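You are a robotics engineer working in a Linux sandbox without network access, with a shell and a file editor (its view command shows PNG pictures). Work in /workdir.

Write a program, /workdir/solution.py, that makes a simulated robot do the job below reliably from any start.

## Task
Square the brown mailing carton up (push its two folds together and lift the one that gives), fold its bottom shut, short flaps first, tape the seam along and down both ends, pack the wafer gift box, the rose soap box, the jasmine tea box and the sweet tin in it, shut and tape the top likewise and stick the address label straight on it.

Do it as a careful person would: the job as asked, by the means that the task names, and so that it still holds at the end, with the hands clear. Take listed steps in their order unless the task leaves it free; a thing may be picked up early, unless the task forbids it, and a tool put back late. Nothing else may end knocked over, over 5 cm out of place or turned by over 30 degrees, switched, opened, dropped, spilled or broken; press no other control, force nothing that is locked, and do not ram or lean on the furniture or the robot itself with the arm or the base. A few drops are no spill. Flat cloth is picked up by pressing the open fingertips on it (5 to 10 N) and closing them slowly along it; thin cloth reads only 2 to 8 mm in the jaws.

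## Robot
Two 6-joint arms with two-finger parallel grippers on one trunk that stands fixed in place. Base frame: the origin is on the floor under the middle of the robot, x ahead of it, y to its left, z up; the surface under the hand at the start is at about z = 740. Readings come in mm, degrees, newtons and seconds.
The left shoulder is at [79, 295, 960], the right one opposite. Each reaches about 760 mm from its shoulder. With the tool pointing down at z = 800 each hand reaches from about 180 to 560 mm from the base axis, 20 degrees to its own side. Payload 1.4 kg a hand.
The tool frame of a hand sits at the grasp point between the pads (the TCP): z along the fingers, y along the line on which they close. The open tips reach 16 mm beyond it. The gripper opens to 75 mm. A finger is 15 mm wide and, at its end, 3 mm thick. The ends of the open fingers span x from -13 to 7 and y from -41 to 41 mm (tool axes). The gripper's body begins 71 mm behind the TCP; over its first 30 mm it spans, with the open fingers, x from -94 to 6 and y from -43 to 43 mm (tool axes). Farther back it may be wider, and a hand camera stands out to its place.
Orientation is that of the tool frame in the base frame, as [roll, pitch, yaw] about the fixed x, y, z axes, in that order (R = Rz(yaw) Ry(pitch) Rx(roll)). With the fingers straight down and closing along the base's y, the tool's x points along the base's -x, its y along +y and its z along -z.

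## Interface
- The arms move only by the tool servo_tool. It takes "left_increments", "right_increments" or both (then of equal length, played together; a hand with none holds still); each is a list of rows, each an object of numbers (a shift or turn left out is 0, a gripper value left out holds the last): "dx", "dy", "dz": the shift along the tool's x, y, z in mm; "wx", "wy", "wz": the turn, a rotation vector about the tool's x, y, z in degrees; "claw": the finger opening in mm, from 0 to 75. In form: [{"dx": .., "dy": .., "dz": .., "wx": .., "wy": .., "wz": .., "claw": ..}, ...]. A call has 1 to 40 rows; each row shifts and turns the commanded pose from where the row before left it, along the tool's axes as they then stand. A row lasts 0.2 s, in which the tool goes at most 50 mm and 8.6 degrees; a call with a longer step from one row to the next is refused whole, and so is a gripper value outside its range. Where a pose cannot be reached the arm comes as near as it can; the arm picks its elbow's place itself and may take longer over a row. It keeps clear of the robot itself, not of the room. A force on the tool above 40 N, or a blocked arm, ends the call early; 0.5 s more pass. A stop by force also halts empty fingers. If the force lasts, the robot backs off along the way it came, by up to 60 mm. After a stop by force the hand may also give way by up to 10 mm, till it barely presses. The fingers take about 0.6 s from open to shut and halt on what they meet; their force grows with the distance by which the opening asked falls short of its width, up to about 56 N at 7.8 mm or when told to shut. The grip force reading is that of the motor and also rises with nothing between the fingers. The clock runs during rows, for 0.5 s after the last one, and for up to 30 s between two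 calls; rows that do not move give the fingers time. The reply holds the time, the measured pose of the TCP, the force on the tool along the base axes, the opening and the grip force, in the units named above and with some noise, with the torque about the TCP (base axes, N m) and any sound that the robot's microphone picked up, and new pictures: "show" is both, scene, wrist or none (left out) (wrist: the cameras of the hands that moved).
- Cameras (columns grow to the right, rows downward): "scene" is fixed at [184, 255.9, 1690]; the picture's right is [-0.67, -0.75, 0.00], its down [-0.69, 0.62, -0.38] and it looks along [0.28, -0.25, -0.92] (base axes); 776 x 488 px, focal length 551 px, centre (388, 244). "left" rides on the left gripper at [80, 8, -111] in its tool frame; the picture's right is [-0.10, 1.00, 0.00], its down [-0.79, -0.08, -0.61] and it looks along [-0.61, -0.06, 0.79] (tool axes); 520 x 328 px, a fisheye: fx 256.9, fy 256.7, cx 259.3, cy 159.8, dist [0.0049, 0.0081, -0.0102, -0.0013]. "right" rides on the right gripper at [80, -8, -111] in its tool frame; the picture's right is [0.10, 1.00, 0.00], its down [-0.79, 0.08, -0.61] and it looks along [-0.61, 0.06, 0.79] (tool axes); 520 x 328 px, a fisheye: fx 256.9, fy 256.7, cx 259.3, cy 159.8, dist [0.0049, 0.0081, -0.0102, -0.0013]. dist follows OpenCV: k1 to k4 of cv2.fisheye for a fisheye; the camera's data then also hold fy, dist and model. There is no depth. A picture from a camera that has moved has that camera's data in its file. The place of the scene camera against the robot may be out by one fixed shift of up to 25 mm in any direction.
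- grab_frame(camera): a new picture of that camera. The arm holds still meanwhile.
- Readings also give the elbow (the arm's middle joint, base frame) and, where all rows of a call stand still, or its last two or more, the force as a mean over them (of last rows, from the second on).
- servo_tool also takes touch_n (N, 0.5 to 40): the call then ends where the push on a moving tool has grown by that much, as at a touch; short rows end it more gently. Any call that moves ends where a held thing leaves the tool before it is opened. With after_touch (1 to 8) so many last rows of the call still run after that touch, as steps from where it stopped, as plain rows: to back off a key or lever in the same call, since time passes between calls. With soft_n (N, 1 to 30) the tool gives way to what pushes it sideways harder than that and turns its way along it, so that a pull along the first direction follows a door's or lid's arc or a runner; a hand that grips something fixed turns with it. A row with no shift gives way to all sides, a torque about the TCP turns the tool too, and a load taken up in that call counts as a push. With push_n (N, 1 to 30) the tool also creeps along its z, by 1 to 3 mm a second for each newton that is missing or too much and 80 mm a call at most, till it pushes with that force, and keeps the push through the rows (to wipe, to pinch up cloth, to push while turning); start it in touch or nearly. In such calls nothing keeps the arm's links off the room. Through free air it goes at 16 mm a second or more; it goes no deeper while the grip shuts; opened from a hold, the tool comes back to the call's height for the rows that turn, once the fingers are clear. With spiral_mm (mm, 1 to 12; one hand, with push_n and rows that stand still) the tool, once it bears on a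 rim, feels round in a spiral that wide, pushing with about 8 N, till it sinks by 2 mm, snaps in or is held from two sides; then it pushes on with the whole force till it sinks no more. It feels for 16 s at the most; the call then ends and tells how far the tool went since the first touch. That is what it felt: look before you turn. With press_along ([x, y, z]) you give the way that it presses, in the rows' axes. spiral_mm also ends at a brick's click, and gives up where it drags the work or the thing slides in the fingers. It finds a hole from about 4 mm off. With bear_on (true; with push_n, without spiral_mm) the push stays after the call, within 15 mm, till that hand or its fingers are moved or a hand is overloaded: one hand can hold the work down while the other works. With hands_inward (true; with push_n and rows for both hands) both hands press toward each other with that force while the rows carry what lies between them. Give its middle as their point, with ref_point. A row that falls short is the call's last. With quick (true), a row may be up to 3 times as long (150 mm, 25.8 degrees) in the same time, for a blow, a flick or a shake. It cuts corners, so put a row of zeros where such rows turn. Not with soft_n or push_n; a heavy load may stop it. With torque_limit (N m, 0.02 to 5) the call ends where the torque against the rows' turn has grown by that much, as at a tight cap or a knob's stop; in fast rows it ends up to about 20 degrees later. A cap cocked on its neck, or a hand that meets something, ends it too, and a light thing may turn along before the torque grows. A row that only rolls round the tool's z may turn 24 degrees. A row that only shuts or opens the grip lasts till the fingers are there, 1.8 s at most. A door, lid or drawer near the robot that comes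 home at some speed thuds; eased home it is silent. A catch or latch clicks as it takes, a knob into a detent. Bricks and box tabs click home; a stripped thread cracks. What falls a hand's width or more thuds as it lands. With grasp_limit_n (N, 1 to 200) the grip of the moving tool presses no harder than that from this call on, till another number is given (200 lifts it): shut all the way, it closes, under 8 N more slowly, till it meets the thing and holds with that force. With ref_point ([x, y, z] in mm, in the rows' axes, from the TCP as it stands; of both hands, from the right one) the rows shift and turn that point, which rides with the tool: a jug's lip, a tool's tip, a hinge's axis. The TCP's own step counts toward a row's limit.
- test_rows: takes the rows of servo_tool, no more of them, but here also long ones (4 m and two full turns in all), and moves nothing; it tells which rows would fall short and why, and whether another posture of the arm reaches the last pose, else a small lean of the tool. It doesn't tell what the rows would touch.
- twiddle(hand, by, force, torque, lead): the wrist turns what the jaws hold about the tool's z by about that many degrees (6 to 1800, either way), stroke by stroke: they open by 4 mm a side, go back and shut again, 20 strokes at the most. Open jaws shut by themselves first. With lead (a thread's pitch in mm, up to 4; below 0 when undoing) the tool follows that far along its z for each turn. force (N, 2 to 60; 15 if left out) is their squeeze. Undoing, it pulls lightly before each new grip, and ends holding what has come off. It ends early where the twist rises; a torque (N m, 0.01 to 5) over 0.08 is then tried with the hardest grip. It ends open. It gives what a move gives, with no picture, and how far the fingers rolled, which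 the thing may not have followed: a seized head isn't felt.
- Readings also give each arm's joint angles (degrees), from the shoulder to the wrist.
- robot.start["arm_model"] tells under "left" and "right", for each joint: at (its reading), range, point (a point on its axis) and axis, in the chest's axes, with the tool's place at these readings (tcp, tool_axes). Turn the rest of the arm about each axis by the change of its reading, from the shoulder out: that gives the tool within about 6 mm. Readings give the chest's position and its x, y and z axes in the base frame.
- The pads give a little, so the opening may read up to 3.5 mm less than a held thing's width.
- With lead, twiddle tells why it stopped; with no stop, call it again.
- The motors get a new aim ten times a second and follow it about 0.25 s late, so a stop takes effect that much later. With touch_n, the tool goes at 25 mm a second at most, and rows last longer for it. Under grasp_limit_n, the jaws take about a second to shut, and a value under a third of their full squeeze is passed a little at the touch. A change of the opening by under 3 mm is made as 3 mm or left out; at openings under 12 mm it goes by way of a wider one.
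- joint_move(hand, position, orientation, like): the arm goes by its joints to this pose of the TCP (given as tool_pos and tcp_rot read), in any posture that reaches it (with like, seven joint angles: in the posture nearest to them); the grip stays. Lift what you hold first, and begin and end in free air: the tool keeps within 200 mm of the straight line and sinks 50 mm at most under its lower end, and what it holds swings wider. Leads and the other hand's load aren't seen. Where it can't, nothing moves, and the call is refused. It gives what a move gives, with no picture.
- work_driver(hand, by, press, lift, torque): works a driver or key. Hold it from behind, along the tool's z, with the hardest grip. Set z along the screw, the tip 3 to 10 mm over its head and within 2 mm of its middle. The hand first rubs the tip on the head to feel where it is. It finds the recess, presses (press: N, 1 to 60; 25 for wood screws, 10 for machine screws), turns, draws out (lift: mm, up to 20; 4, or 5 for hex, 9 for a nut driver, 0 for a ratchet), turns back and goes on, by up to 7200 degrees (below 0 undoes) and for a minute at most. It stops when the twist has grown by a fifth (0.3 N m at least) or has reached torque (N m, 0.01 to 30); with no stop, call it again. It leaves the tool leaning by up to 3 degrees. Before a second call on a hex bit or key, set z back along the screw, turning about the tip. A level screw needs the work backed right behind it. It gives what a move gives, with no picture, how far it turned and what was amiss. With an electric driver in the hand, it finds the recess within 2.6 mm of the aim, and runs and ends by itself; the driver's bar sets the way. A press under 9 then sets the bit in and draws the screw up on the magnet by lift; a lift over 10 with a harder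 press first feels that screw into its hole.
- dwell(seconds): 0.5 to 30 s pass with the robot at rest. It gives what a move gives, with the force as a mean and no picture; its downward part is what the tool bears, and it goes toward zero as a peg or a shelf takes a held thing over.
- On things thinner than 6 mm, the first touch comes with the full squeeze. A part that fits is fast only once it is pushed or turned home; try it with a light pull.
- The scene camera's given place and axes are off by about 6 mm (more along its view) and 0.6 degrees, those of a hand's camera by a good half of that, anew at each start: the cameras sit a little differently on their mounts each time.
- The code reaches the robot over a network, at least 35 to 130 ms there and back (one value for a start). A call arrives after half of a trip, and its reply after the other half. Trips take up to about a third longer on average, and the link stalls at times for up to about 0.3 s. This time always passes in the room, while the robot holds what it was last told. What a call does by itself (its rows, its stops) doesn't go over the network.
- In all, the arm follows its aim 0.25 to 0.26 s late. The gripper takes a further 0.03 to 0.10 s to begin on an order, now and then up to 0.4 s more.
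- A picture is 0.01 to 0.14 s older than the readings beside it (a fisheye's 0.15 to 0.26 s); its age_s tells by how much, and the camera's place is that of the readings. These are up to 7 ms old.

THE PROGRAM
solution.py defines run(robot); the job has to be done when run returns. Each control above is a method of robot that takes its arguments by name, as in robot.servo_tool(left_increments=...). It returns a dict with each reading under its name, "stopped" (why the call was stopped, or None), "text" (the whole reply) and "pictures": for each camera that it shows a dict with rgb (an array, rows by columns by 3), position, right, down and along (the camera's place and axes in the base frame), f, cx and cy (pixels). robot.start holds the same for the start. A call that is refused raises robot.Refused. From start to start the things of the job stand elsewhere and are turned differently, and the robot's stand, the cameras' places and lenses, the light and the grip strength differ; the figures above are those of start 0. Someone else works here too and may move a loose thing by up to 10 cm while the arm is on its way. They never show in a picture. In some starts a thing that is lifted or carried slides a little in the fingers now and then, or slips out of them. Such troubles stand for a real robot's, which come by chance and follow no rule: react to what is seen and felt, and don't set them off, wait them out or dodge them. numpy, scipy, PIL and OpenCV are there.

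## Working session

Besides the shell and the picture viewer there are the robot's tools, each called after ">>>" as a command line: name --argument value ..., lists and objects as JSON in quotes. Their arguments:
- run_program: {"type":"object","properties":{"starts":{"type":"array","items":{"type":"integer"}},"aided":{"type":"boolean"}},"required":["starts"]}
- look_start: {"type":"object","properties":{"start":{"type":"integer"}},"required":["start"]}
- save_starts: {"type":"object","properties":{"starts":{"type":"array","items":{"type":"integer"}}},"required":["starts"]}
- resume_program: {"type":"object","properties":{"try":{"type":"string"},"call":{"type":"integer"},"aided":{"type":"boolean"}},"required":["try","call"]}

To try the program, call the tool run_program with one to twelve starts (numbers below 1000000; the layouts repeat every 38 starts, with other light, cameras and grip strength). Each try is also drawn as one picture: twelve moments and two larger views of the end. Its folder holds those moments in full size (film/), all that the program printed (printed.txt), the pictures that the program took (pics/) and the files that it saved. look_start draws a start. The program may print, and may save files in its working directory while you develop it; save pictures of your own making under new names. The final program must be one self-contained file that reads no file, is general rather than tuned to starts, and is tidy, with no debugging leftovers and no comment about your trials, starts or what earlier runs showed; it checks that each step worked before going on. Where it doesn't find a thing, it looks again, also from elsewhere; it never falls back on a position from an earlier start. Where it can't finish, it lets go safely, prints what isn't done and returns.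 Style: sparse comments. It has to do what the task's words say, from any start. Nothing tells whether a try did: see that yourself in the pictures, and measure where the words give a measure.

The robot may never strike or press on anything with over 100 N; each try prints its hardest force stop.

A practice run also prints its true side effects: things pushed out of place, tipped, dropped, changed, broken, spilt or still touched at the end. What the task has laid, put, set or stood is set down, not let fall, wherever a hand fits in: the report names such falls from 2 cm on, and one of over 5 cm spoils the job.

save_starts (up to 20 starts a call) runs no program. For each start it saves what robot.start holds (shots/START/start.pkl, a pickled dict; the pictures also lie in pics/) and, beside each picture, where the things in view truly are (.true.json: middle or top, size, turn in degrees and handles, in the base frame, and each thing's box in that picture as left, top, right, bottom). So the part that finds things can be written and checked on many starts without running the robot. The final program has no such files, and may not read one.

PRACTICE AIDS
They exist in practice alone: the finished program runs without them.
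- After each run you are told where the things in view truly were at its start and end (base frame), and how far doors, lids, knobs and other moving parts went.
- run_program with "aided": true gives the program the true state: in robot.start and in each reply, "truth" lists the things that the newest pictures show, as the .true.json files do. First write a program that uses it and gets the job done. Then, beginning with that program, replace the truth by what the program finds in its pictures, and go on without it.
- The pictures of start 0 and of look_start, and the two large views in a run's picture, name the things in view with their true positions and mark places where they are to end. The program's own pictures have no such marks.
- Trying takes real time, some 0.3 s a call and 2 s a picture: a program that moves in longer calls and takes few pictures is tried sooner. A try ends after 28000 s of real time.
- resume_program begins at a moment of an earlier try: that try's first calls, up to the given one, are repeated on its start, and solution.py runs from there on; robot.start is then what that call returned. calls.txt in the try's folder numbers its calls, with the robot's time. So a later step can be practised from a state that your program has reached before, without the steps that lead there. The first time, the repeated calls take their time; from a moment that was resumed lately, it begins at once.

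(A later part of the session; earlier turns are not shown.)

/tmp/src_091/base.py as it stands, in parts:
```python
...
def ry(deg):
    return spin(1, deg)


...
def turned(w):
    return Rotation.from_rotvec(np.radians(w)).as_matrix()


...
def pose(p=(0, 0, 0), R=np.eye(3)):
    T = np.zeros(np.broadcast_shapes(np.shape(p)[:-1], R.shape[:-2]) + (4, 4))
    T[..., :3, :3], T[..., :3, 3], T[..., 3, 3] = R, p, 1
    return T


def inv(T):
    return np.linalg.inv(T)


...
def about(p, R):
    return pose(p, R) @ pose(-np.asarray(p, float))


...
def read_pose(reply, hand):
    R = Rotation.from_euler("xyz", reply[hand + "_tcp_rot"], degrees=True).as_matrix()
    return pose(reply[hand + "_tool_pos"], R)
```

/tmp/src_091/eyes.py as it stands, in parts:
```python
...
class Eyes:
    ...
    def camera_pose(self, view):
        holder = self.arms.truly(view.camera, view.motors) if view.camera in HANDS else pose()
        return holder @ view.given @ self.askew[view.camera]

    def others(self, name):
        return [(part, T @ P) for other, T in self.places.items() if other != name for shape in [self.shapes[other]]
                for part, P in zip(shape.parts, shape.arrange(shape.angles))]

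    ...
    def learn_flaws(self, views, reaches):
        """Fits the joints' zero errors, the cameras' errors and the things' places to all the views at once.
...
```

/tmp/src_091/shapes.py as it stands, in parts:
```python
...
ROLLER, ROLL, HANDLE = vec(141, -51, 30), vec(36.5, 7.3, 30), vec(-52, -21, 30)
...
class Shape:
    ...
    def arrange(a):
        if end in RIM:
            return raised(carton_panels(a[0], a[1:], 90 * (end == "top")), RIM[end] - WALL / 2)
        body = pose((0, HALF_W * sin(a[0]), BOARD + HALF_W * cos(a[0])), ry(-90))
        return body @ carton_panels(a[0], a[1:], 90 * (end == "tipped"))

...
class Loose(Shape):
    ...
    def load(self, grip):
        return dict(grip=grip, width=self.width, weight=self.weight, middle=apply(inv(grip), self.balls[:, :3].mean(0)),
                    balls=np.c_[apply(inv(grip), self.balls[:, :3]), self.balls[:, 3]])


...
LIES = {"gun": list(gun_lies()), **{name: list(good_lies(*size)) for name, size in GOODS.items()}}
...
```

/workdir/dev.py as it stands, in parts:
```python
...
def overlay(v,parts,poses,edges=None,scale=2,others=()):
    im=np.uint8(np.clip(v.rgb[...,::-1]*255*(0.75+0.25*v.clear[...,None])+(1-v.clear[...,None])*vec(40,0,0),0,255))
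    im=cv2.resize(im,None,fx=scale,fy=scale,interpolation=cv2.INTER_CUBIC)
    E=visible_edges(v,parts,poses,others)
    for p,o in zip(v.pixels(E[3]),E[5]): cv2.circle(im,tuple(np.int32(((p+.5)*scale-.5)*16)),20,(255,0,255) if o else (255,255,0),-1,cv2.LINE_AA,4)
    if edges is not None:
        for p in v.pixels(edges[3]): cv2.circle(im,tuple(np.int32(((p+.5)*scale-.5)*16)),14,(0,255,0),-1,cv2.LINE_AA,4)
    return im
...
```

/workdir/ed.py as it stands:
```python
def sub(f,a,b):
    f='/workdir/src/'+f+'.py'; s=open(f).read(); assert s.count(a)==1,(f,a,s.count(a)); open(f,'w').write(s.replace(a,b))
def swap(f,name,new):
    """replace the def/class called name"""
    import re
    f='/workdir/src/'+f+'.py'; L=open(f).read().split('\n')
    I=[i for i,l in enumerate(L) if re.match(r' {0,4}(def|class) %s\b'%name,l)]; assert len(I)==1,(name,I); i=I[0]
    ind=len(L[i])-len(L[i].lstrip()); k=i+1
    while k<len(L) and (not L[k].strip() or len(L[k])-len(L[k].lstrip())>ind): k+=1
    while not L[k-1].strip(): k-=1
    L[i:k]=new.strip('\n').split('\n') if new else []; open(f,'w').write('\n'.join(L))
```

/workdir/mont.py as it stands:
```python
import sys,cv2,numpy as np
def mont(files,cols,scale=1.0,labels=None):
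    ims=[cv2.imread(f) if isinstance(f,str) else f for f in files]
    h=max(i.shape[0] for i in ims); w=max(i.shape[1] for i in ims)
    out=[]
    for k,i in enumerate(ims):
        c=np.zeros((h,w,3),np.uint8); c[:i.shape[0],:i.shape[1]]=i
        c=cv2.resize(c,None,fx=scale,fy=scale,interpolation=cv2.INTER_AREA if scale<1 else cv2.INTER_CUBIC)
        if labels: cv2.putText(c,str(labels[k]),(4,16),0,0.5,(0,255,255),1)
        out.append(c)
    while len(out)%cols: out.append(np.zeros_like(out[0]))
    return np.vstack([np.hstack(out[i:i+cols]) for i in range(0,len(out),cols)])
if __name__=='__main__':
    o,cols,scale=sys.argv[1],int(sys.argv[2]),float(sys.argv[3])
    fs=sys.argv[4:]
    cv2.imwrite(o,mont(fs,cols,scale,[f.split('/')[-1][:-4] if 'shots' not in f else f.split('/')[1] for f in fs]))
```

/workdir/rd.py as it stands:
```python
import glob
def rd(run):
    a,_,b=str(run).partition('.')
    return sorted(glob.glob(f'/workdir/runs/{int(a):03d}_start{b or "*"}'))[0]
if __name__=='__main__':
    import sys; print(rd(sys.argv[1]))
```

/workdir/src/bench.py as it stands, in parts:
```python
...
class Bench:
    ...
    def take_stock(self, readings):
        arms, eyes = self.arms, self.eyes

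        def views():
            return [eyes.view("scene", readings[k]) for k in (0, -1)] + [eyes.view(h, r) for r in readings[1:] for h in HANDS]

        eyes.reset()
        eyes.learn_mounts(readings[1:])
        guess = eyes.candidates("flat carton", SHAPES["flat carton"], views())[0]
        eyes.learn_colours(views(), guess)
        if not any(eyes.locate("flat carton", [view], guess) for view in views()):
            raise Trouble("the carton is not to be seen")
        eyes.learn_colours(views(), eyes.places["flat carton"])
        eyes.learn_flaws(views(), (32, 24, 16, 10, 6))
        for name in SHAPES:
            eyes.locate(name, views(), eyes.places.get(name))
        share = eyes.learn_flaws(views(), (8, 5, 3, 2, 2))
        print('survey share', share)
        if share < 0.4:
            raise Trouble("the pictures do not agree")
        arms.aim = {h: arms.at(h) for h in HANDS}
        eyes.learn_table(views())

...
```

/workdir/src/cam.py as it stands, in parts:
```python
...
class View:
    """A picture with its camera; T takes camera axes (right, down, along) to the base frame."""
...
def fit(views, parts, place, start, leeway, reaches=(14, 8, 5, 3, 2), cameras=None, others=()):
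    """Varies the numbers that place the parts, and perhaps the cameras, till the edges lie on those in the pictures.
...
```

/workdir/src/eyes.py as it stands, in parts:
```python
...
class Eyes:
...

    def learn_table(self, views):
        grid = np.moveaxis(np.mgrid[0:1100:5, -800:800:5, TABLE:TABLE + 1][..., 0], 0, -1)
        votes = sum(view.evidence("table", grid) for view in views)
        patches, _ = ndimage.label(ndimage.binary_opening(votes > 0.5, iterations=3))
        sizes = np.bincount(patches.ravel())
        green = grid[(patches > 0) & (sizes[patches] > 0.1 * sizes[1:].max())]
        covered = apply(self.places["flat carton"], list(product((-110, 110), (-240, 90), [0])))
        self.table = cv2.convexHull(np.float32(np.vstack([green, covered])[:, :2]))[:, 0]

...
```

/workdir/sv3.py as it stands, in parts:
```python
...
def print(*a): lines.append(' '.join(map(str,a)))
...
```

```bash
cd /workdir && export OMP_NUM_THREADS=1 && cat > /tmp/e.py <<'E'
from ed import *
sub('eyes','''    def learn_table(self, views):''','''    def align_scene(self, views):
        """Brings the scene camera roughly into line with where the hands have seen the things."""
        def cameras(x):
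            self.askew["scene"] = pose(x[:3], turned(x[3:]))
            return [self.camera_pose(view) for view in views]

        parts, poses = zip(*self.others(None))
        fit(views, parts, lambda x: np.array(poses), [0] * 6, [20] * 3 + [1] * 3, (32, 24, 16, 10), cameras)

    def learn_table(self, views):''')
sub('bench','''        share = eyes.learn_flaws(views(), (8, 5, 3, 2, 2))''','''        eyes.align_scene(views()[:2])
        share = eyes.learn_flaws(views(), (8, 5, 3, 2, 2))''')
E
python3 - < /tmp/e.py; (python3 - 2 269 171 3 142 155 117 < sv3.py > /tmp/b0.txt 2>&1 &  python3 - 2 5779 182 231 31 179 0 < sv3.py > /tmp/b1.txt 2>&1; wait); cat /tmp/b0.txt; echo; cat /tmp/b1.txt
```

```text
3:0.92 gun=11 | 142:0.95 wafe=13 rose=13 jasm=11 swee=10 feed=11 gun=10 | 155:0.93 gun=999 | 117:0.88 gun=999 | 171:0.83 | 269:0.90 gun=999 | 
0:0.94 | 31:0.89 | 182:0.84 | 179:0.92 | 231:0.88 gun=708 | 5779:0.79 gun=999 | 
```

```bash
cd /workdir && grep -E "^   gun |shift gun|TROUBLE|take_gun|pick|stopped|force" runs/092_start5779/out.txt | cut -c1-150 | head -120
```

```text
   gun [(26, 0.53, 41, 0), (25, 0.44, 42, 0), (24, 0.25, 37, 0)] [ 93 -75] 77 []
   gun [(24, 0.44, 9, 0), (17, 0.45, 16, 0), (17, 0.42, 13, 0)] [111 135] 6 []
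   gun [(16, 0.36, 16, 0), (17, 0.33, 14, 0), (18, 0.28, 16, 0)] [116  50] 39 []
   gun [(16, 0.36, 16, 0), (17, 0.33, 14, 0), (18, 0.28, 16, 0)] [116  50] 39 []
   gun [(12, 0.29, 7, 0), (12, 0.29, 8, 0), (11, 0.24, 7, 0)] [295 397] 8 []
   gun [(12, 0.29, 7, 0), (12, 0.29, 8, 0), (11, 0.24, 7, 0)] [295 397] 8 []
   gun [(27, 0.19, 36, 0), (18, 0.08, 30, 0), (12, 0.04, 36, 0)] [384 297] -69 []
   gun [(27, 0.19, 36, 0), (18, 0.08, 30, 0), (12, 0.04, 36, 0)] [384 297] -69 []
   gun [(20, 0.26, 25, 0), (20, 0.25, 21, 0), (16, 0.16, 26, 0)] [112 147] 25 []
   gun [(20, 0.26, 25, 0), (20, 0.25, 21, 0), (16, 0.16, 26, 0)] [112 147] 25 []
   gun [(99, 0.7, 23, 0), (55, 0.37, 19, 0), (54, 0.36, 17, 0)] [  72 -524] -22 []
#34 bring/pick l t 68.3 [481  92 821] e [-3 -3  5] F [-0.1  0.   0. ] op 75.0
#35 pick/settle l t 69.6 [481  92 778] e [-3 -3  4] F [ 0.8  1.2 -0.3] op 75.0
#36 pick/settle l t 70.6 [479  93 772] e [-4 -3  2] F [-0.2  0.8  0.6] op 75.0
#37 pick/grip l t 72.7 [478  94 771] e [-4 -2  1] F [ 0.9 -0.6  0. ] op 49.2
#38 bring/pick l t 74.1 [477  94 830] e [-7 -1 -5] F [ 0.3  0.  -0.9] op 49.2
#51 bring/pick r t 88.8 [472 -55 824] e [-6  3  3] F [-1.9 -1.5 -0.3] op 75.0
#52 pick/settle r t 90.1 [472 -56 782] e [-6  2  4] F [ 0.2 -0.3  1.3] op 75.0
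#53 pick/settle r t 91.1 [471 -56 777] e [-7  3  4] F [ 0.  -0.5  1. ] op 75.0
#54 pick/grip r t 93.6 [472 -57 774] e [-6  2  1] F [0.1 0.2 0.5] op 49.5
#55 bring/pick r t 95.0 [473 -55 834] e [-5  3 -4] F [-2.9 -1.8 -0.6] op 49.5
  TEXT ['stopped in row 5 (right hand): the held thing left the tool; the commanded pose is now the measured one']
=== TROUBLE in make_room: the jasmine tea box slipped out of the fingers [bring/put/travel] at call 56
#68 bring/pick r t 110.1 [ 474 -134  821] e [-5 -1  5] F [-0.4 -0.8  0.7] op 75.0
#69 pick/settle r t 111.4 [ 474 -133  779] e [-6  0  4] F [ 0.3  0.  -0.7] op 75.0
#70 pick/settle r t 112.4 [ 473 -133  777] e [-6  0  6] F [ 0.8  0.2 -0.3] op 75.0
#71 pick/grip r t 114.9 [ 472 -132  776] e [-7  0  4] F [ 0.2 -0.1  0.6] op 49.5
#72 bring/pick r t 116.3 [ 474 -133  835] e [-5  0  1] F [ 0.9  0.5 -1.5] op 49.5
#85 bring/pick r t 136.2 [ 541 -130  822] e [-3  2  4] F [-5.2 -2.2  0.7] op 75.0
#86 pick/settle r t 137.6 [ 541 -130  779] e [-3  2  4] F [ 0.3 -0.9 -0.2] op 75.0
#87 pick/settle r t 138.5 [ 538 -131  772] e [-5  2  1] F [-1.4 -0.8 -0.3] op 75.0
#88 pick/settle r t 139.5 [ 539 -131  773] e [-6  2  0] F [-0.7  0.3  0.3] op 75.0
#89 pick/grip r t 141.4 [ 539 -132  771] e [-5  1 -2] F [-0.3 -0.1  0.2] op 50.8
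#90 bring/pick r t 142.8 [ 540 -133  830] e [-4 -1 -6] F [-2.1  0.1 -1.6] op 50.8
   gun [(20, 0.43, 21, 0), (18, 0.44, 12, 0), (14, 0.27, 13, 0)] [  91 -489] -39 []
   gun [(21, 0.48, 17, 0), (19, 0.4, 17, 0), (18, 0.39, 18, 0)] [  88 -476] -36 []
   gun [(21, 0.48, 17, 0), (19, 0.4, 17, 0), (18, 0.39, 18, 0)] [  88 -476] -36 []
   gun [(19, 0.4, 10, 0), (17, 0.35, 14, 0), (20, 0.31, 19, 0)] [110 129] 6 []
   gun [(0, 0.0, 0, 0), (0, 0.0, 4, 0), (0, 0.0, 4, 0)] [  72 -524] -22 []
   gun [(11, 0.27, 7, 0), (11, 0.24, 8, 0), (9, 0.12, 6, 0)] [298 329] 35 []
   gun [(19, 0.52, 14, 0), (20, 0.51, 14, 0), (20, 0.46, 14, 0)] [  73 -518] -21 []
   gun [(24, 0.27, 18, 0), (26, 0.17, 14, 0), (7, 0.03, 21, 0)] [380 323] 125 []
   gun [(19, 0.4, 14, 0), (17, 0.25, 12, 0), (14, 0.27, 13, 0)] [  88 -477] -36 []
   gun [(20, 0.35, 13, 0), (13, 0.15, 15, 0), (12, 0.08, 27, 0)] [107 115] 13 []
   gun [(97, 0.69, 22, 0), (98, 0.68, 22, 0), (56, 0.38, 11, 0)] [  73 -524] -22 []
   shift gun right  cost 0.9 [  73 -524] -22 -> [ 275 -315] 142 z [-0.4  0.  -0.9]
   gun [(55, 0.71, 16, 0)] [  70 -524] -22 []
#215 bring/pick r t 352.8 [  21 -532  815] e [-5 -3  2] F [0.6 1.7 1. ] op 55.9
#216 pick/settle r t 354.1 [  20 -530  771] e [-6 -1  0] F [0.5 0.3 1.1] op 55.9
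#217 pick/grip r t 355.3 [  20 -529  771] e [-6  0  0] F [0.5 0.2 0.9] op 21.9
#218 bring/pick r t 356.6 [  20 -532  830] e [-5 -3 -1] F [-0.4 -0.5 -6. ] op 21.9
   gun [(102, 0.77, 38, 0)] [ 267 -309] 141 []
   gun [(82, 0.68, 38, 0), (81, 0.68, 38, 0), (61, 0.53, 34, 0)] [ 267 -311] 141 []
#261 take_gun/pick r t 421.2 [ 314 -327  814] e [-8  0  2] F [0.4 0.6 1.9] op 55.9
#262 pick/settle r t 422.5 [ 314 -326  770] e [-8  1  0] F [-0.6  0.6  0.9] op 55.9
#263 pick/grip r t 423.5 [ 313 -326  769] e [-9  1 -1] F [-1.3  0.4  0.7] op 21.9
#264 take_gun/pick r t 424.9 [ 310 -326  829] e [-12   2  -1] F [ 1.1 -0.5 -6. ] op 21.9
   gun [(157, 0.92, 43, 0)] [ 263 -307] 140 []
   gun [(157, 0.92, 43, 0)] [ 263 -307] 140 []
   gun [(60, 0.83, 23, 0)] [ 264 -308] 140 []
#296 take_gun/pick r t 486.5 [ 311 -326  813] e [-7  0  1] F [-0.1  0.5  0. ] op 55.9
#297 pick/settle r t 487.9 [ 310 -325  770] e [-7  0  0] F [ 0.7  0.1 -0.1] op 55.9
#298 pick/grip r t 489.1 [ 310 -326  770] e [-8  0  0] F [ 1.3 -1.   0.3] op 21.9
#299 take_gun/pick r t 490.5 [ 307 -325  829] e [-10   1  -1] F [-4.5  0.2 -4.1] op 21.9
   gun [(154, 0.92, 42, 0)] [ 258 -303] 139 []
   gun [(155, 0.93, 42, 0)] [ 258 -303] 139 []
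   gun [(60, 0.8, 23, 0)] [ 260 -304] 139 []
#328 take_gun/pick r t 541.2 [ 309 -322  813] e [-5  0  1] F [ 0.2 -0.3  0.5] op 55.9
#329 pick/settle r t 542.6 [ 309 -323  771] e [-4 -1  1] F [-0.4 -0.3  0.1] op 55.9
#330 pick/settle r t 543.5 [ 306 -322  769] e [-4  0  0] F [ 0.5 -0.7  1.2] op 55.9
#331 pick/grip r t 544.5 [ 306 -322  769] e [-5 -1  0] F [ 2.1 -1.3  0.3] op 21.9
#332 take_gun/pick r t 545.9 [ 304 -322  827] e [-9  1 -3] F [-0.4  0.4 -5. ] op 21.9
   gun [(138, 0.95, 42, 0)] [ 262 -304] 137 []
   gun [(175, 0.93, 57, 0)] [ 262 -304] 137 []
   gun [(62, 0.78, 28, 0)] [ 263 -305] 137 []
#381 take_gun/pick r t 632.9 [ 311 -326  812] e [-5 -1  0] F [ 0.6 -0.7  0.2] op 55.9
#382 pick/settle r t 634.2 [ 309 -325  770] e [-7  0  0] F [-0.9  0.2  1. ] op 55.9
#383 pick/grip r t 635.7 [ 309 -325  769] e [-7  0 -1] F [-0.7 -0.6  1. ] op 21.9
#384 take_gun/pick r t 637.1 [ 307 -325  828] e [-9  1 -2] F [-0.2  0.8 -5.3] op 21.9
   gun [(156, 0.93, 44, 0)] [ 257 -300] 136 []
#434 bring/pick l t 730.8 [476 177 821] e [-5 -2  5] F [-1.9  0.6 -0.2] op 74.5
#435 pick/settle l t 732.1 [478 175 780] e [-3 -3  6] F [-0.5 -0.5  1. ] op 74.5
#436 pick/settle l t 733.1 [475 177 774] e [-5 -3  6] F [-0.2  0.2  1.3] op 74.5
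#437 pick/grip l t 735.1 [474 179 771] e [-6 -2  4] F [-0.  -0.2  0.1] op 49.2
#438 bring/pick l t 736.4 [474 178 832] e [-7 -1 -2] F [ 2.3 -0.8 -1.7] op 49.2
#455 pack/pick r t 753.1 [482  92 816] e [-3 -4  0] F [ 6.7  2.9 -0.3] op 75.0
#456 pick/settle r t 754.4 [483  94 781] e [-2 -1  6] F [ 0.5  0.3 -0.5] op 75.0
#457 pick/settle r t 755.4 [477  95 771] e [-5 -2  0] F [1.1 0.3 0.3] op 75.0
#458 pick/settle r t 756.3 [481  97 781] e [-3 -2  3] F [0.3 1.  0.2] op 75.0
#459 pick/grip r t 758.3 [480  96 780] e [-5 -2  2] F [-0.2 -0.1 -0.1] op 49.2
#460 pack/pick r t 759.7 [481  96 832] e [-4  0 -3] F [-1.  -0.8 -1.8] op 49.2
   gun [(149, 0.93, 42, 0)] [ 257 -300] 136 []
   gun [(148, 0.92, 41, 0)] [ 258 -301] 136 []
#482 bring/pick r t 788.2 [ 644 -138  814] e [-3 -3  6] F [-5.1 -2.   0.2] op 75.0
#483 pick/settle r t 789.6 [ 645 -137  772] e [-2 -2  6] F [0.1 0.1 0.3] op 75.0
#484 pick/settle r t 790.5 [ 641 -135  764] e [-3 -3  3] F [-6.9 -1.   1.2] op 75.0
#485 pick/settle r t 791.5 [ 642 -133  766] e [-3 -3  3] F [-1.6 -1.5  0.7] op 75.0
#486 pick/grip r t 793.4 [ 642 -133  766] e [-3 -2  2] F [-0.5 -0.2  0.5] op 53.6
#487 bring/pick r t 794.2 [ 640 -135  767] e [-7  0 -5] F [ 3.4 -0.5 -2. ] op 53.6
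#498 bring/pick r t 803.9 [ 614 -120  816] e [-3 -2  8] F [-0.1 -0.3  1.2] op 74.5
#499 pick/settle r t 805.3 [ 613 -119  774] e [-4  0  7] F [ 0.3 -0.1  0.5] op 74.5
#500 pick/settle r t 806.2 [ 612 -118  767] e [-4  0  7] F [ 0.5 -0.4  1.1] op 74.5
#501 pick/grip r t 808.2 [ 611 -118  764] e [-5  0  4] F [-0.5 -0.1  0.4] op 51.8
#502 bring/pick r t 809.5 [ 612 -120  824] e [-6 -1 -3] F [-3.3 -0.1 -2.1] op 51.8
#519 pack/pick r t 829.7 [571 -96 814] e [-4 -3  1] F [-3.7 -2.8  1.4] op 74.8
#520 pick/settle r t 831.1 [571 -94 773] e [-4 -1  3] F [-0.6  0.1  0.3] op 74.8
#521 pick/settle r t 832.0 [570 -94 768] e [-4 -1  3] F [ 1.  -0.2  0.5] op 74.8
#522 pick/grip r t 834.0 [569 -94 764] e [-5 -2 -2] F [-0.2 -0.4  0.2] op 52.2
#523 pack/pick r t 835.3 [571 -96 823] e [-4 -3 -8] F [ 1.   0.5 -2.1] op 52.2
   gun [(154, 0.93, 44, 0)] [ 257 -300] 136 []
   gun [(154, 0.94, 42, 0)] [ 257 -300] 136 []
#578 pack/pick r t 919.2 [ 325 -501  819] e [-7 -1 -2] F [-1.1  2.5  0.6] op 75.0
#579 pick/settle r t 920.5 [ 326 -503  778] e [-6 -2 -1] F [-0.8 -0.6  0.8] op 75.0
#580 pick/grip r t 922.9 [ 326 -501  777] e [-6 -1 -2] F [ 0.1  0.  -0.3] op 49.0
#581 pack/pick r t 924.2 [ 327 -502  836] e [-5 -2 -3] F [-0.7  1.2 -2.7] op 49.0
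   gun [(153, 0.94, 43, 0)] [ 257 -300] 136 []
   gun [(155, 0.95, 42, 0)] [ 257 -300] 136 []
#603 pack/pick r t 949.3 [ 234 -460  816] e [-6 -1 -1] F [-0.2  0.8  0.9] op 75.0
#604 pick/settle r t 950.7 [ 233 -461  774] e [-7 -2 -1] F [-0.1  1.   1.5] op 75.0
#605 pick/settle r t 951.6 [ 233 -457  774] e [-8  0 -2] F [0.3 0.  0.1] op 75.0
```

```bash
cd /workdir && cat > gs.py <<'E'
# believed vs true roller pose: gs.py RUN..
import sys,re,glob,numpy as np
for run in sys.argv[1:]:
  for d in sorted(glob.glob('runs/%s_start*'%run)):
    o=[];k=0
    for l in open(d+'/out.txt'):
        if l[0]=='#': k=int(l[1:].split()[0])
        if 'slipped' in l: o.append('SLIP')
        if 'did not take' in l: o.append('NOTAKE')
        if 'over the edge' in l: o.append('EDGE')
        if '| true' in l:
            a,b=[np.array([float(x) for x in re.findall(r'-?\d+\.?\d*',p)]) for p in l.split('|')]
            if a[1]<-135: o.append('%d(%d,%d,%d;%d,%d)'%(k,*(b-a)[:5]))
    print(d[5:],*o)
E
python3 - 090 092 089 < gs.py | cut -c1-230
```

```text
090_start117 249(-1,3,1;1,0) 303(0,2,3;1,0) 662(-3,4,2;0,0) 727(-3,3,3;0,0)
090_start147 131(0,0,0;1,-1) 185(1,-1,0;1,-1) 554(-3,0,0;0,0) 619(-3,0,0;1,0)
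090_start155 328(3,0,0;-1,0)
090_start158 SLIP 165(3,6,-1;1,-1) 219(1,9,0;2,-1) 555(0,8,-1;1,0) 620(0,7,-1;0,0)
090_start163 137(-5,1,-2;0,0) 192(-2,1,0;0,0) 517(-9,2,0;0,0) 581(-3,0,-1;0,-1)
090_start167 160(-4,0,-1;0,-1) SLIP 327(-3,-3,-1;0,0) 699(-6,-1,-2;0,0) 764(-3,-3,0;0,0)
090_start171 140(-5,1,-9;1,-2) 194(-8,0,-2;1,-1) 619(6,0,-3;0,-6) 653(-5,-1,-2;0,-1) 718(-5,1,-2;0,-2)
090_start176 144(0,8,0;2,0) 172(3,9,0;1,-1) 226(2,7,0;1,0) 518(-2,10,0;1,0) 581(-3,9,1;2,0)
090_start179 148(-7,1,-1;1,-1) 202(-5,0,-1;0,-1) 479(-8,1,0;0,-1) 543(-6,1,0;1,-1)
090_start184 142(13,2,0;1,-4) 194(0,1,1;1,0) 505(-1,4,0;1,-1) 568(-1,2,1;1,0)
092_start231 260(-3,4,5;1,0) 292(-1,3,3;0,-1) 357(-2,2,3;1,-1) 667(-4,3,3;1,0) 731(-6,4,3;0,0)
092_start269 333(-1,5,3;1,0)
092_start3854 155(-7,3,-5;0,0) 182(-4,2,-2;0,0) 247(-8,0,-3;0,0) 541(-9,4,-3;0,0) 607(-9,3,-2;0,-1)
092_start5539 143(-5,6,0;1,-1) 197(-6,4,0;0,-1) 516(-7,5,0;1,-1) 581(-5,7,0;1,0)
092_start5779 SLIP 271(-1,3,2;1,-1) 301(16,3,2;0,-6) 334(-5,3,1;0,0) 386(6,3,0;1,-3) 681(3,4,0;1,-3) 755(-7,1,2;0,0)
089_start101 139(-2,4,-1;0,0) 191(5,4,-1;0,-2) 512(0,4,0;0,0) 576(9,3,-1;-1,-4)
089_start103 147(-6,1,0;0,-1) 201(-7,-2,0;0,-1) 481(-7,1,-1;1,-1) 546(-8,-1,-1;0,-1)
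089_start111 145(1,3,-1;2,-1) SLIP SLIP 437(-6,0,-1;1,0) 745(5,3,1;1,-3) 810(1,0,-1;1,-3)
089_start113 142(-3,0,-2;-1,-1) 197(-3,-1,-2;0,0) 482(0,0,-1;0,-1) 536(0,-2,-1;-1,-1)
089_start129 171(0,2,-3;0,0) 238(4,2,-3;0,-1) 580(0,4,-2;0,-1) 647(1,4,-4;0,-1)
089_start132 130(-4,1,-3;1,-1) 194(-2,0,-4;1,-1) 517(-5,4,-2;1,-1) 583(-5,1,-1;1,0)
089_start148 162(0,0,-1;0,-1) 215(0,-1,0;0,-1) 538(-2,2,0;0,0) 603(-1,0,0;0,0)
089_start155
089_start165 146(1,6,0;0,-1) 198(3,7,1;1,-1) SLIP 489(0,5,-4;0,0) 553(-1,4,-2;-1,0)
089_start182 143(0,4,0;0,-1) 198(0,4,0;-1,0) 468(-1,6,-1;0,-1) 533(0,4,0;1,-1)
```

```bash
cd /workdir && export OMP_NUM_THREADS=1 && cat src/shapes.py | sed -n 1,142p; cat > /tmp/p.py <<'E'
from dev import *
for r in ('48.35','49','50.35','50.0'):
    L=load(r)
    print(r,[k for k,x in enumerate(L) if x and 'right' in (x.get('pictures') or {}) and x.get('state') and (x['state']['arms']['load']['right'] or {}).get('name')=='gun'])
E
python3 - < /tmp/p.py
```

```text
# ---------------------------------------------------------------- the things
# A carton's frame lies on the table under its middle: x away from the robot, y to the left along the seam.

HALF_W, HALF_L, WALL, FLAP, BOARD = 75.0, 105.0, 101.0, 76.5, 3.8
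OUT_W, OUT_L = HALF_W + BOARD, HALF_L + BOARD
HALF_TUBE = WALL / 2 + FLAP
RIM = {"bottom": FLAP + WALL, "top": BOARD / 2 + WALL}
ROLLER, ROLL, HANDLE = vec(141, -51, 30), vec(36.5, 7.3, 30), vec(-52, -21, 30)
GOODS = {"wafer gift box": (110, 50, 34, "yellow"), "rose soap box": (80, 52, 30, "pink"),
         "jasmine tea box": (75, 50, 38, "teal"), "sweet tin": (52, 52, 35, "shiny red")}
TOP_ONLY = dict(rings=(1,), uprights=False)
BEAM = slab((-70, -420, 810), (180, 400, 865), "grey")


class Shape:
    """A thing's parts, and how its angles arrange them in its frame."""

    odds = 1.0

    def __init__(self, parts, arrange=None, angles=(), leeway=(), yaws=(-90, 90), doubt=400, probes=None):
        self.parts, self.angles, self.leeway, self.yaws, self.doubt = parts, vec(*angles), leeway, yaws, doubt
        self.arrange = arrange or (lambda angles: pose(np.zeros((len(parts), 3))))
        corners = [apply(T, part.corners) for part, T in zip(parts, self.arrange(self.angles))]
        self.corners = np.vstack(corners)
        self.outline = cv2.convexHull(np.float32(self.corners[:, :2]))[:, 0]
        rng = np.random.default_rng(0)
        count = 40 // len(parts) + 1
        inner = [(part.colour, 0.9 * rng.dirichlet(np.full(len(c), 1.5 / len(c)), count) @ c + 0.1 * c.mean(0))
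                 for part, c in zip(parts, corners)]
        ways = rz(np.arange(0, 360, 22.5))[:, :, 0]
        reach = [next(r for r in range(0, 400, 4) if cv2.pointPolygonTest(
            self.outline, tuple(map(float, self.outline.mean(0) + r * way[:2])), True) < -12) for way in ways]
        self.probes = probes or inner + [("table", vec(*self.outline.mean(0), 0) + ways * np.c_[reach])]

    def blocks(self, T):
        return [block(T @ P, part.corners.min(0), part.corners.max(0))
                for part, P in zip(self.parts, self.arrange(self.angles))]


def carton_panels(shear, upper, lower):
    """Poses of the walls (far, left, near, right) and their flaps, about the middle of the upright tube."""
    poses = []
    for i in range(4):
        middle = vec(0, HALF_L, 0) if i % 2 else HALF_W * vec(cos(shear), sin(shear), 0)
        wall = pose(middle * (1 if i < 2 else -1), rz(90 * i + shear * (i % 2))) @ pose((BOARD / 2, 0, 0))
        hinge = UP * (WALL / 2 - BOARD * (i % 2))
        poses += [wall, wall @ pose(hinge, ry(-upper[i])), wall @ pose(-hinge, rx(180) @ ry(-lower))]
    return np.array(poses)


def carton_shape(end, flaps=(0, 0, 0, 0), leeway=(0.01,) * 5, shear=0):
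    """The carton with its bottom or its top end up, or lying with its open end toward the robot."""
    parts = []
    for half, short in [(HALF_L, 0), (HALF_W, BOARD)] * 2:
        parts += [slab((-BOARD / 2, -half, short - WALL / 2), (BOARD / 2, half, WALL / 2 - short), "card")]
        parts += [slab((-BOARD / 2, 2 - half, 0), (BOARD / 2, half - 2, FLAP - short / 3), "card")] * 2

    def arrange(a):
        if end in RIM:
            return raised(carton_panels(a[0], a[1:], 90 * (end == "top")), RIM[end] - WALL / 2)
        body = pose((0, HALF_W * sin(a[0]), BOARD + HALF_W * cos(a[0])), ry(-90))
        return body @ carton_panels(a[0], a[1:], 90 * (end == "tipped"))

    shape = Shape(parts, arrange, (shear, *flaps), leeway)
    shape.end = end
    return shape


class Loose(Shape):
    """A thing that can be picked up, lying turned by R. Let go when turned by onward, it falls toward its proper face."""

    def __init__(self, parts, R, onward, balls, weight, squeeze, **search):
        def resting(R):
            return pose(-UP * min((part.corners @ R[2]).min() for part in parts), R)

        self.lie, self.weight, self.squeeze = resting(R), weight, squeeze
        super().__init__(parts, lambda angles: np.array([self.lie] * len(parts)), **search)
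        self.tipped, self.odds = (None, 1.0) if onward is None else (resting(onward) @ inv(self.lie), 0.85)
        self.balls = np.c_[apply(self.lie, balls[:, :3]), balls[:, 3]]
        self.width, self.holds, self.turns = None, [], (0, 180)

    def load(self, grip):
        return dict(grip=grip, width=self.width, weight=self.weight, middle=apply(inv(grip), self.balls[:, :3].mean(0)),
                    balls=np.c_[apply(inv(grip), self.balls[:, :3]), self.balls[:, 3]])


def good_lies(x, y, z, colour):
    part = drum((0, 0), x / 2, -z / 2, z / 2, colour) if x == y else slab((-x / 2, -y / 2, -z / 2), (x / 2, y / 2, z / 2), colour)
    balls = vec(*product((17 - x / 2, 0, x / 2 - 17), (-10, 10), [0], [22]))
    for R, onward in [(rx(0), None), (rx(90), rx(42)), (rx(90) @ rz(90), rx(52) @ rz(90))][:3 - (x == y)]:
        is_round = x == y and onward is None
        shape = Loose([part], R, onward, balls, 1, 11 if colour == "teal" else 22, yaws=(0, 1) if is_round else (-90, 90))
        length, shape.width, height = np.abs(R) @ (x, y, z)
        shape.holds = [(0, 0, height - 15), (22 - length / 2, 0, height - 15)][:1 + (length > 60)]
        shape.turns = range(0, 360, 30 if is_round else 180)
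        yield shape


def gun_lies():
    hub = drum(ROLL, 36, 56, 58, "red", **TOP_ONLY)
    plate = Prism([(-41, -32), (97, -42), (138, -41), (66, 27), (-41, 21)], 0, 2, "steel", rings=(0,), uprights=False, only=(0, 2, 3, 4))
    roll, roller = drum(ROLL, 54, 6.5, 54.5, "tape"), drum(ROLLER, 11.5, 0, 57, "dark")
    handle = slab((-152, -32, 16), (-23, -10, 44), "red")
    balls = vec((141, -51, 44, 14), (141, -51, 16, 14), (115, -35, 15, 16), (*ROLL, 30), (-138, -21, 30, 18),
                (-105, -21, 30, 18), (-70, -21, 30, 18), *[(*(ROLL + rz(a) @ (28, 0, 0)), 28) for a in range(0, 360, 60)])
    on_back, on_front, on_hub = ry(-21.8) @ rx(-90), ry(-6) @ rx(90), ry(-4.5) @ rx(180)
    for parts, R, onward in (([hub, roll, handle], rx(0), None), ([roll, handle], on_back, rx(45) @ on_back),
                             ([roll, handle], on_front, rx(-45) @ on_front), ([handle, plate, roll], on_hub, rx(-14) @ on_back)):
        shape = Loose(parts + [roller], R, onward, balls, 4.5, 200, yaws=(-180, 180), doubt=900)
        shape.width, shape.holds = np.abs(R[1]) @ (0, 22, 28), [apply(shape.lie, HANDLE) + (4 if onward is None else -11, 0, -13)]
        yield shape


def leaflet_shape():
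    sheet, across = pose((-96, 0, 2), ry(28)), range(-200, 201, 25)
    margin = [(0, y, 14) for y in across] + list(product([0], (-203, 203), range(40, 290, 40)))
    table = [(-110, y, 0) for y in across] + list(product((-90, -70, -50), (-228, 228), [0]))
    drawings = list(product([0], (-148, -135, -122, -13, 0, 13, 122, 135, 148), (45, 130, 215)))
    return Shape([slab((0, -210, 0), (1, 210, 297), "paper")], lambda a: sheet[None], doubt=20000,
                 probes=[("paper", apply(sheet, margin)), ("table", vec(*table)), ("card", apply(sheet, drawings))])


LIES = {"gun": list(gun_lies()), **{name: list(good_lies(*size)) for name, size in GOODS.items()}}
SHAPES = {
    "flat carton": Shape([slab((-127, -255, 9), (127, -45, 12.9), "card", **TOP_ONLY),
                          slab((-122, -150, 0), (122, 0, BOARD), "card", **TOP_ONLY),
                          slab((-127, -105, 0), (127, 105, 4.5), "card", **TOP_ONLY)],
                         lambda a: np.array([pose(), pose((0, 105, 3.5), rx(-2)), pose()]), yaws=(-75, 75)),
    "feeder": Shape([slab((-83.5, -38.5, 75), (31.5, 38.5, 76), "white", **TOP_ONLY),
                     slab((-51, -59, 0), (58, 59, 74.3), "grey")], doubt=3000),
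    "leaflet": leaflet_shape(),
    **{name: lies[0] for name, lies in LIES.items()}}


def finger_shape():
    """Straight stretches of the open fingers' outline as the hand's own camera sees it."""
    plates = [Prism(outline, -0.1, 0, "black", uprights=False, only=(0,)) for outline in (
        [(-35.5, 0), (-54.6, -30), (0, -30)], [(64.9, -42), (52.3, -12), (38, -42)], [(48.6, -2), (45.8, 14), (38, -2)])]
    poses = np.array([pose((0, 41.5, 0), rx(90))] + [pose((0, 0, 0), rz(90) @ rx(90))] * 2)
    return plates * 2, np.vstack([poses, np.diag([1, -1, 1, 1]) @ poses])
48.35 [84]
49 [90, 159]
50.35 []
50.0 []
```

```bash
cd /workdir && cat src/arms.py; cat src/x.py; cat xb.py cb.py
```

```text
# ---------------------------------------------------------------- moving

FLAWLESS = pose(), np.zeros(6)


class Arms:
    """Turns poses into servo rows, and keeps track of what each hand was told and holds."""

    def __init__(self, robot, room):
        self.robot, self.room, self.reading = robot, room, robot.start
        self.flaws = dict.fromkeys(HANDS, FLAWLESS)
        self.aim = {h: self.at(h) for h in HANDS}
        self.sent = {h: read_pose(self.reading, h) for h in HANDS}
        self.load, self.shut = dict.fromkeys(HANDS), dict.fromkeys(HANDS, False)

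    def zero_errors(self, hand, q):
        return self.flaws[hand][1] + wind_up(hand, q, -0.9 * UP, (-40, 0, -120))

    def truly(self, hand, motors):
        return self.flaws[hand][0] @ chain(hand, motors + self.zero_errors(hand, motors))[0]

    def motors(self, hand, T):
        """The motor angles that truly give these poses, and the degrees that they have to spare."""
        q, spare = solve(hand, inv(self.flaws[hand][0]) @ T)
        q = q - self.zero_errors(hand, q)
        return q, np.minimum(spare, np.minimum(q - Q_LOW, Q_HIGH - q).min(-1))

    def at(self, hand, reading=None):
        return self.truly(hand, solve(hand, read_pose(reading or self.reading, hand))[0])

    def opening(self, hand):
        return self.reading[hand + "_opening"]

    def force(self, hand):
        return vec(*(self.reading.get(hand + "_mean force") or self.reading[hand + "_contact_force"]))

    def balls(self, hand, q=None, opening=None):
        on_tool = hand_balls(hand, self.opening(hand) if opening is None else opening)
        if self.load[hand]:
            on_tool = np.vstack([on_tool, self.load[hand]["balls"]])
        return arm_balls(hand, solve(hand, self.at(hand))[0] if q is None else q, on_tool)

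    def ease(self, hand, poses, skip=(), opening=None, other=True):
        """How comfortably a hand takes a path, or each of many: spare degrees, or half the spare millimetres."""
        poses = np.array(poses, ndmin=3)
        paths = poses.reshape(-1, *poses.shape[-3:])
        motors, spare = self.motors(hand, paths)
        spare = spare.min(-1)
        able = spare > -6
        if able.any():
            balls = self.balls(hand, solve(hand, paths[able])[0], opening)
            other_shoulder = vec((85, -310 * SIDE[hand], 1030)), vec(92)
            gap = np.min([self.room.gap(*balls, skip), balls_gap(balls, other_shoulder), own_gap(balls)], 0)
            if other:
                as_read = self.balls(hand, motors[able], opening)
                gap = np.min([gap, self.room.gap(*as_read, self.room.solids.keys() - {"robot"}) + 2,
                              balls_gap(balls, self.balls(OTHER[hand])) - 10], 0)
            spare[able] = np.minimum(spare[able], gap.min(-1) / 2)
        return spare.reshape(poses.shape[:-3])[()]

    def ease_both(self, paths, skip=(), opening=None):
        between = balls_gap(*(self.balls(h, solve(h, paths[h])[0], opening) for h in HANDS)).min()
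        return min((between - 10) / 2, *(self.ease(h, paths[h], skip, opening, other=False) for h in HANDS))

    def command(self, hand, T):
        q = self.motors(hand, T)[0]
        if self.load[hand]:
            q = q + wind_up(hand, q, UP * self.load[hand]["weight"], self.load[hand]["middle"])
        return chain(hand, np.clip(q, Q_LOW, Q_HIGH))[0]

    def move(self, paths, speed=200, claw=None, rest=0, turn=40, **options):
        """Leads the hands together through their waypoints, at speed mm and turn degrees a second."""
        paths = {h: np.reshape(p, (-1, 4, 4)) for h, p in paths.items()}
        track = {h: [self.sent[h]] for h in paths}
        for k in range(max(map(len, paths.values()))):
            goal = {h: self.command(h, p[min(k, len(p) - 1)]) for h, p in paths.items()}
            steps = [np.divide(apart(track[h][-1], goal[h]), (speed * 0.2, turn * 0.2)) for h in paths]
            n = max(1, int(np.ceil(np.max(steps))))
            for h in paths:
                track[h] += list(blend(track[h][-1], goal[h], np.arange(1, n + 1) / n))
        for h in paths:
            track[h] += track[h][-1:] * rest
            self.aim[h] = paths[h][-1]
        claw = claw if isinstance(claw, dict) else dict.fromkeys(paths, claw)
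        for first in range(0, len(track[h]) - 1, 40):
            self.send({h: t[first:first + 41] for h, t in track.items()}, claw, options)

    def send(self, track, claw, options):
        rows = {}
        if not any(self.shut[h] for h in track):
            options = {"grasp_limit_n": 200, **options}
        for h, poses in track.items():
            steps = inv(np.array(poses[:-1])) @ np.array(poses[1:])
            values = np.hstack([steps[:, :3, 3], rotvec(steps[:, :3, :3])]).tolist()
            grip = {} if claw.get(h) is None else {"claw": float(claw[h])}
            self.shut[h] = grip["claw"] == 0 if grip else self.shut[h]
            rows[h + "_increments"] = [dict(zip(("dx", "dy", "dz", "wx", "wy", "wz"), v), **grip) for v in values]
        self.reading = reply = self.robot.servo_tool(**rows, **options)
        self.sent.update({h: poses[-1] for h, poses in track.items()})
        cut_short = reply["stopped"] or "out of reach" in reply["text"] and "a pose was out of reach"
        if cut_short:
            for h in HANDS:
                self.sent[h], self.aim[h] = read_pose(reply, h), self.at(h)
        for h, load in self.load.items():
            if load and (self.opening(h) < load["width"] - 12 or "(%s hand): the held thing left" % h in reply["text"]):
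                self.load[h] = None
                raise Trouble("the %s slipped out of the fingers" % load["name"])
        if cut_short:
            raise Trouble(cut_short)

    def go(self, hand, path, **options):
        self.move({hand: path}, **options)

    def grip(self, hand, opening, **options):
        self.go(hand, self.aim[hand], claw=opening, **options)
        return self.opening(hand)

    def settle(self, hand, T, within=1.5):
        """Goes to a pose and works off what friction leaves of the way."""
        self.go(hand, T, speed=100, rest=1)
        for _ in range(2):
            miss = T[:3, 3] - self.at(hand)[:3, 3]
            if norm(miss) > within:
                self.go(hand, shifted(self.aim[hand], np.clip(miss, -8, 8)), rest=1)

    def travel(self, hand, T, claw=None, rest=0):
        """Goes to a pose by a way that keeps clear of everything."""
        start, goal = solve(hand, self.aim[hand])[0], solve(hand, T)[0]
        if self.motors(hand, T)[1] < -4:
            raise Trouble("the %s hand cannot reach its place" % hand)
        other = self.balls(OTHER[hand])
        opening = max(self.opening(hand), claw or 0)

        def gap(q):
            balls = self.balls(hand, q, opening)
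            return np.min([self.room.gap(*balls, [HOLLOW]), balls_gap(balls, other) - 10, own_gap(balls) + 10], 0)

        way = find_route(start, goal, gap, 22) or find_route(start, goal, gap, 7)
        if way is None:
            raise Trouble("there is no clear way for the %s hand" % hand)
        fine = chain(hand, np.vstack([np.linspace(a, b, int(np.abs(a - b).max() * 2) + 2)
                                      for a, b in zip(way, way[1:])]))[0]
        steps = inv(fine[:-1]) @ fine[1:]
        pace = (36, 7) if self.load[hand] else (44, 7.6)
        rows = np.cumsum(np.maximum(norm(steps[:, :3, 3]) / pace[0], norm(rotvec(steps[:, :3, :3])) / pace[1]))
        marks = np.searchsorted(rows, np.linspace(0, rows[-1], int(rows[-1]) + 2)[1:-1])
        self.go(hand, [*fine[marks + 1], T], speed=248, turn=42.5, claw=claw, rest=rest)
        read = read_pose(self.reading, hand)
        if not self.load[hand] and np.any(np.greater(apart(read, self.sent[hand]), (12, 5))):
            self.sent[hand] = read
            self.go(hand, T, rest=rest)

    def jump(self, hand, T):
        """Goes by the joints, which also makes the commanded pose certain again."""
        C = self.command(hand, T)
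        with suppress(self.robot.Refused):
            angles = Rotation.from_matrix(C[:3, :3]).as_euler("xyz", degrees=True)
            self.reading = self.robot.joint_move(hand=hand, position=C[:3, 3].tolist(), orientation=angles.tolist())
            self.sent[hand], self.aim[hand] = C, T
            if self.reading["stopped"]:
                self.sent[hand], self.aim[hand] = read_pose(self.reading, hand), self.at(hand)


def worry(ease, enough=6):
    """A cost that grows as the ease falls short."""
    return np.where(ease > -4, (np.maximum(enough - ease, 0) / 5) ** 2, np.inf)


def choose(options, rate, what, enough=6):
    """The first option that rates well enough, or else the best one that will just do."""
    rated = []
    for option in options:
        rated.append((rate(option), option))
        if rated[-1][0] >= enough:
            break
    score, option = max(rated, key=lambda pair: pair[0], default=(-99, None))
    if score < -4:
        raise Trouble("no room or reach to " + what)
    return option
def main(j): WATCH.extend(GOODS); steps(j,99)
import sys,pickle,glob,base64,os
src=''.join(open(f'src/{f}.py').read() for f in open('order.txt').read().split()+['dbg','x'])
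if len(sys.argv)>1:
    d=__import__('rd').rd(sys.argv[1]); n=int(sys.argv[2])
    L=pickle.load(open(d+'/log.pkl','rb'))
    rd=[r for r in L[:n+1] if r and 'left_tool_pos' in r][-1]
    truth={t['name'].replace('brown mailing carton','c'):t for r in L[:n+1] if r and r.get('pictures') for t in r.get('truth') or []}
    st=dict(n=n,state=L[n]['state'],truth=truth,reading={k:v for k,v in rd.items() if k not in('pictures','state','truth')})
    src=src.replace('STATE=None','STATE=%r'%base64.b64encode(pickle.dumps(st)).decode()); print('resume',d,'t',rd['t'])
compile(src,'solution.py','exec')
open('solution.py','w').write(src)
import re
src=''.join(open(f'src/{f}.py').read() for f in open('order.txt').read().split())
src=''.join(l for l in src.splitlines(True) if not re.match(r"\s*(print\('|pic\(|fit\.last)",l))
compile(src,'solution.py','exec')
open('solution.py','w').write(src); print(len(src.splitlines()),'lines')
```

```bash
cd /workdir && export OMP_NUM_THREADS=1 && cat > /tmp/p.py <<'E'
from dev import *
ims=[]
for r,k in (('48.35',84),('49',90),('49',159)):
    L=load(r); n=max(i for i in range(k+1) if L[i] and 'left_tool_pos' in L[i])
    v=View(L[k]['pictures']['right']); st=L[k]['state']
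    v.T=inv(read_pose(L[n],'right'))@v.given@st['eyes']['askew']['right']
    sh=LIES['gun'][0]; P=inv(st['arms']['load']['right']['grip'])@sh.arrange(())
    ims.append(overlay(v,sh.parts,P,scale=1))
cv2.imwrite('v/a.png',mont(ims,3,0.9,None))
E
python3 - < /tmp/p.py
```

```text
(no output)
```

View /workdir/v/a.png

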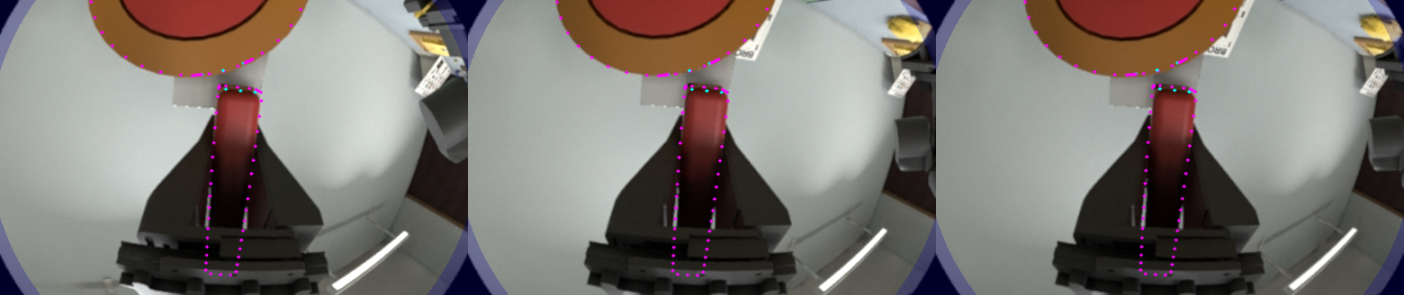

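```bash
cd /workdir && export OMP_NUM_THREADS=1 && cat > /tmp/p.py <<'E'
from dev import *
ims=[]
for r,k in (('48.35',84),('49',90),('49',159)):
    L=load(r); n=max(i for i in range(k+1) if L[i] and 'left_tool_pos' in L[i])
    v=View(L[k]['pictures']['right']); st=L[k]['state']
    v.T=inv(read_pose(L[n],'right'))@v.given@st['eyes']['askew']['right']
    sh=LIES['gun'][0]; G=st['arms']['load']['right']['grip']
    for sel in ([0],[1],[0,2],[1,2]):
      o=[]
      for wrong in (0,-8,8):
        parts=[sh.parts[i] for i in sel]
        x,c,s=fit([v],parts,lambda x:np.array([inv(G)@pose((x[0],x[3],x[1]))@about(HANDLE,ry(x[2]+wrong))]*len(parts)),(0,0,0,0),(8,1.5,12,2),(24,14,8,5,3,2))
        o+=[x+(0,0,wrong,0),c,round(s,2)]
      print(r,k,sel,*o)
    ims.append(cv2.resize(L[k]['pictures']['right']['rgb'][:130,80:360,::-1],None,fx=2,fy=2))
cv2.imwrite('v/a.png',mont(ims[:2],2,1,None))
E
python3 - < /tmp/p.py; grep -h "| true" runs/048_start35/out.txt runs/049_start35/out.txt | cut -c1-140 | head -20
```

```text
48.35 84 [0] [ 1.   0.1 -5.7 -0.9] 6 0.75 [ 1.5 -0.  -6.4 -1.1] 7 0.88 [-4.2  0.   3.7  0.2] 6 0.75
48.35 84 [1] [ 0.1  0.1 -2.6 -0.5] 15 1.0 [ 0.2 -0.  -2.7 -0.5] 15 1.0 [ 0.1  0.2 -2.4 -0.5] 15 1.0
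48.35 84 [0, 2] [-2.3 -0.3 -0.8  0.3] 21 0.4 [-2.2 -0.3 -0.9  0.3] 21 0.4 [-2.2 -0.2 -0.7  0.4] 23 0.45
48.35 84 [1, 2] [-1.1  0.4 -0.   0.2] 37 0.51 [-1.2  0.3  0.2  0.2] 36 0.49 [-1.1  0.4  0.   0.2] 37 0.51
49 90 [0] [-0.   0.  -0.6 -1.3] 8 1.0 [ 2.2  0.  -6.1 -1.7] 7 0.88 [-3.6  0.   5.3  0.4] 5 0.71
49 90 [1] [ 1.1  0.1 -2.6 -1.2] 14 1.0 [ 1.2 -0.1 -2.8 -1.2] 14 1.0 [ 1.   0.2 -2.4 -1.2] 14 1.0
49 90 [0, 2] [-1.3 -0.4 -1.1 -0.5] 23 0.43 [-1.2 -0.4 -1.3 -0.6] 23 0.43 [-1.3  0.1  8.7 -0.6] 11 0.28
49 90 [1, 2] [-0.   0.4 -0.3 -0.6] 39 0.53 [-0.   0.4 -0.3 -0.6] 39 0.53 [-0.1  0.5 -0.2 -0.6] 39 0.53
49 159 [0] [-1.5 -0.   0.2 -1.5] 8 1.0 [ 0.6 -0.  -5.2 -1.8] 7 0.88 [-1.9  0.1  1.3 -1.3] 8 1.0
49 159 [1] [-0.3 -0.  -1.8 -1.3] 14 0.93 [-0.3 -0.1 -1.9 -1.3] 14 0.93 [-0.4  0.1 -1.6 -1.3] 14 0.93
49 159 [0, 2] [-2.3 -0.3 -0.7 -0.5] 22 0.42 [-2.2 -0.2 -0.8 -0.4] 22 0.42 [-1.9 -0.6  1.6 -0.7] 23 0.43
49 159 [1, 2] [-1.2  0.1  0.  -0.7] 40 0.55 [-1.3  0.2  0.2 -0.7] 37 0.51 [-1.2  0.1  0.1 -0.7] 40 0.55
      gun [   1.  -151.3  160. ] a 92 side 0 twist 0 | true [  -3.6 -141.4  157. ] a 92 side -0 twist 0
      gun [   1.  -151.3  160. ] a 92 side 0 twist 0 | true [  -3.6 -141.4  157. ] a 92 side -0 twist 0
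      gun [   3.8 -118.4  110.6] a 92 side -1 twist 0 | true [   0.5 -117.8  107.1] a 91 side -1 twist 1
      gun [ -54.7 -121.3  142.4] a 84 side 11 twist -1 | true [ -59.1 -117.2  139.7] a 84 side 11 twist -2
      gun [  4.8 -21.  299.4] a 105 side -1 twist -0 | true [  1.5 -15.4 294.6] a 103 side -1 twist -1
      gun [  4.8 -21.  299.4] a 105 side -1 twist -0 | true [  1.5 -15.4 294.6] a 103 side -1 twist -1
      gun [   6.9 -154.6  162.5] a 92 side -1 twist -0 | true [   5.  -147.2  160.7] a 92 side -1 twist -1
      gun [   6.9 -154.6  162.5] a 92 side -1 twist -0 | true [   5.  -147.2  160.7] a 92 side -1 twist -1
      gun [   5.1 -129.8  110.4] a 91 side -1 twist -1 | true [   4.2 -132.5  107. ] a 89 side -1 twist -3
      gun [   2.7 -114.6  191.7] a 86 side 0 twist -2 | true [   0.4 -112.3  190.7] a 84 side 0 twist -1
      gun [  5.8  39.3 299.2] a 105 side -1 twist 0 | true [  3.1  43.7 295.1] a 103 side -1 twist -0
      gun [  5.8  39.3 299.2] a 105 side -1 twist 0 | true [  3.1  43.7 295.1] a 103 side -1 twist -0
```

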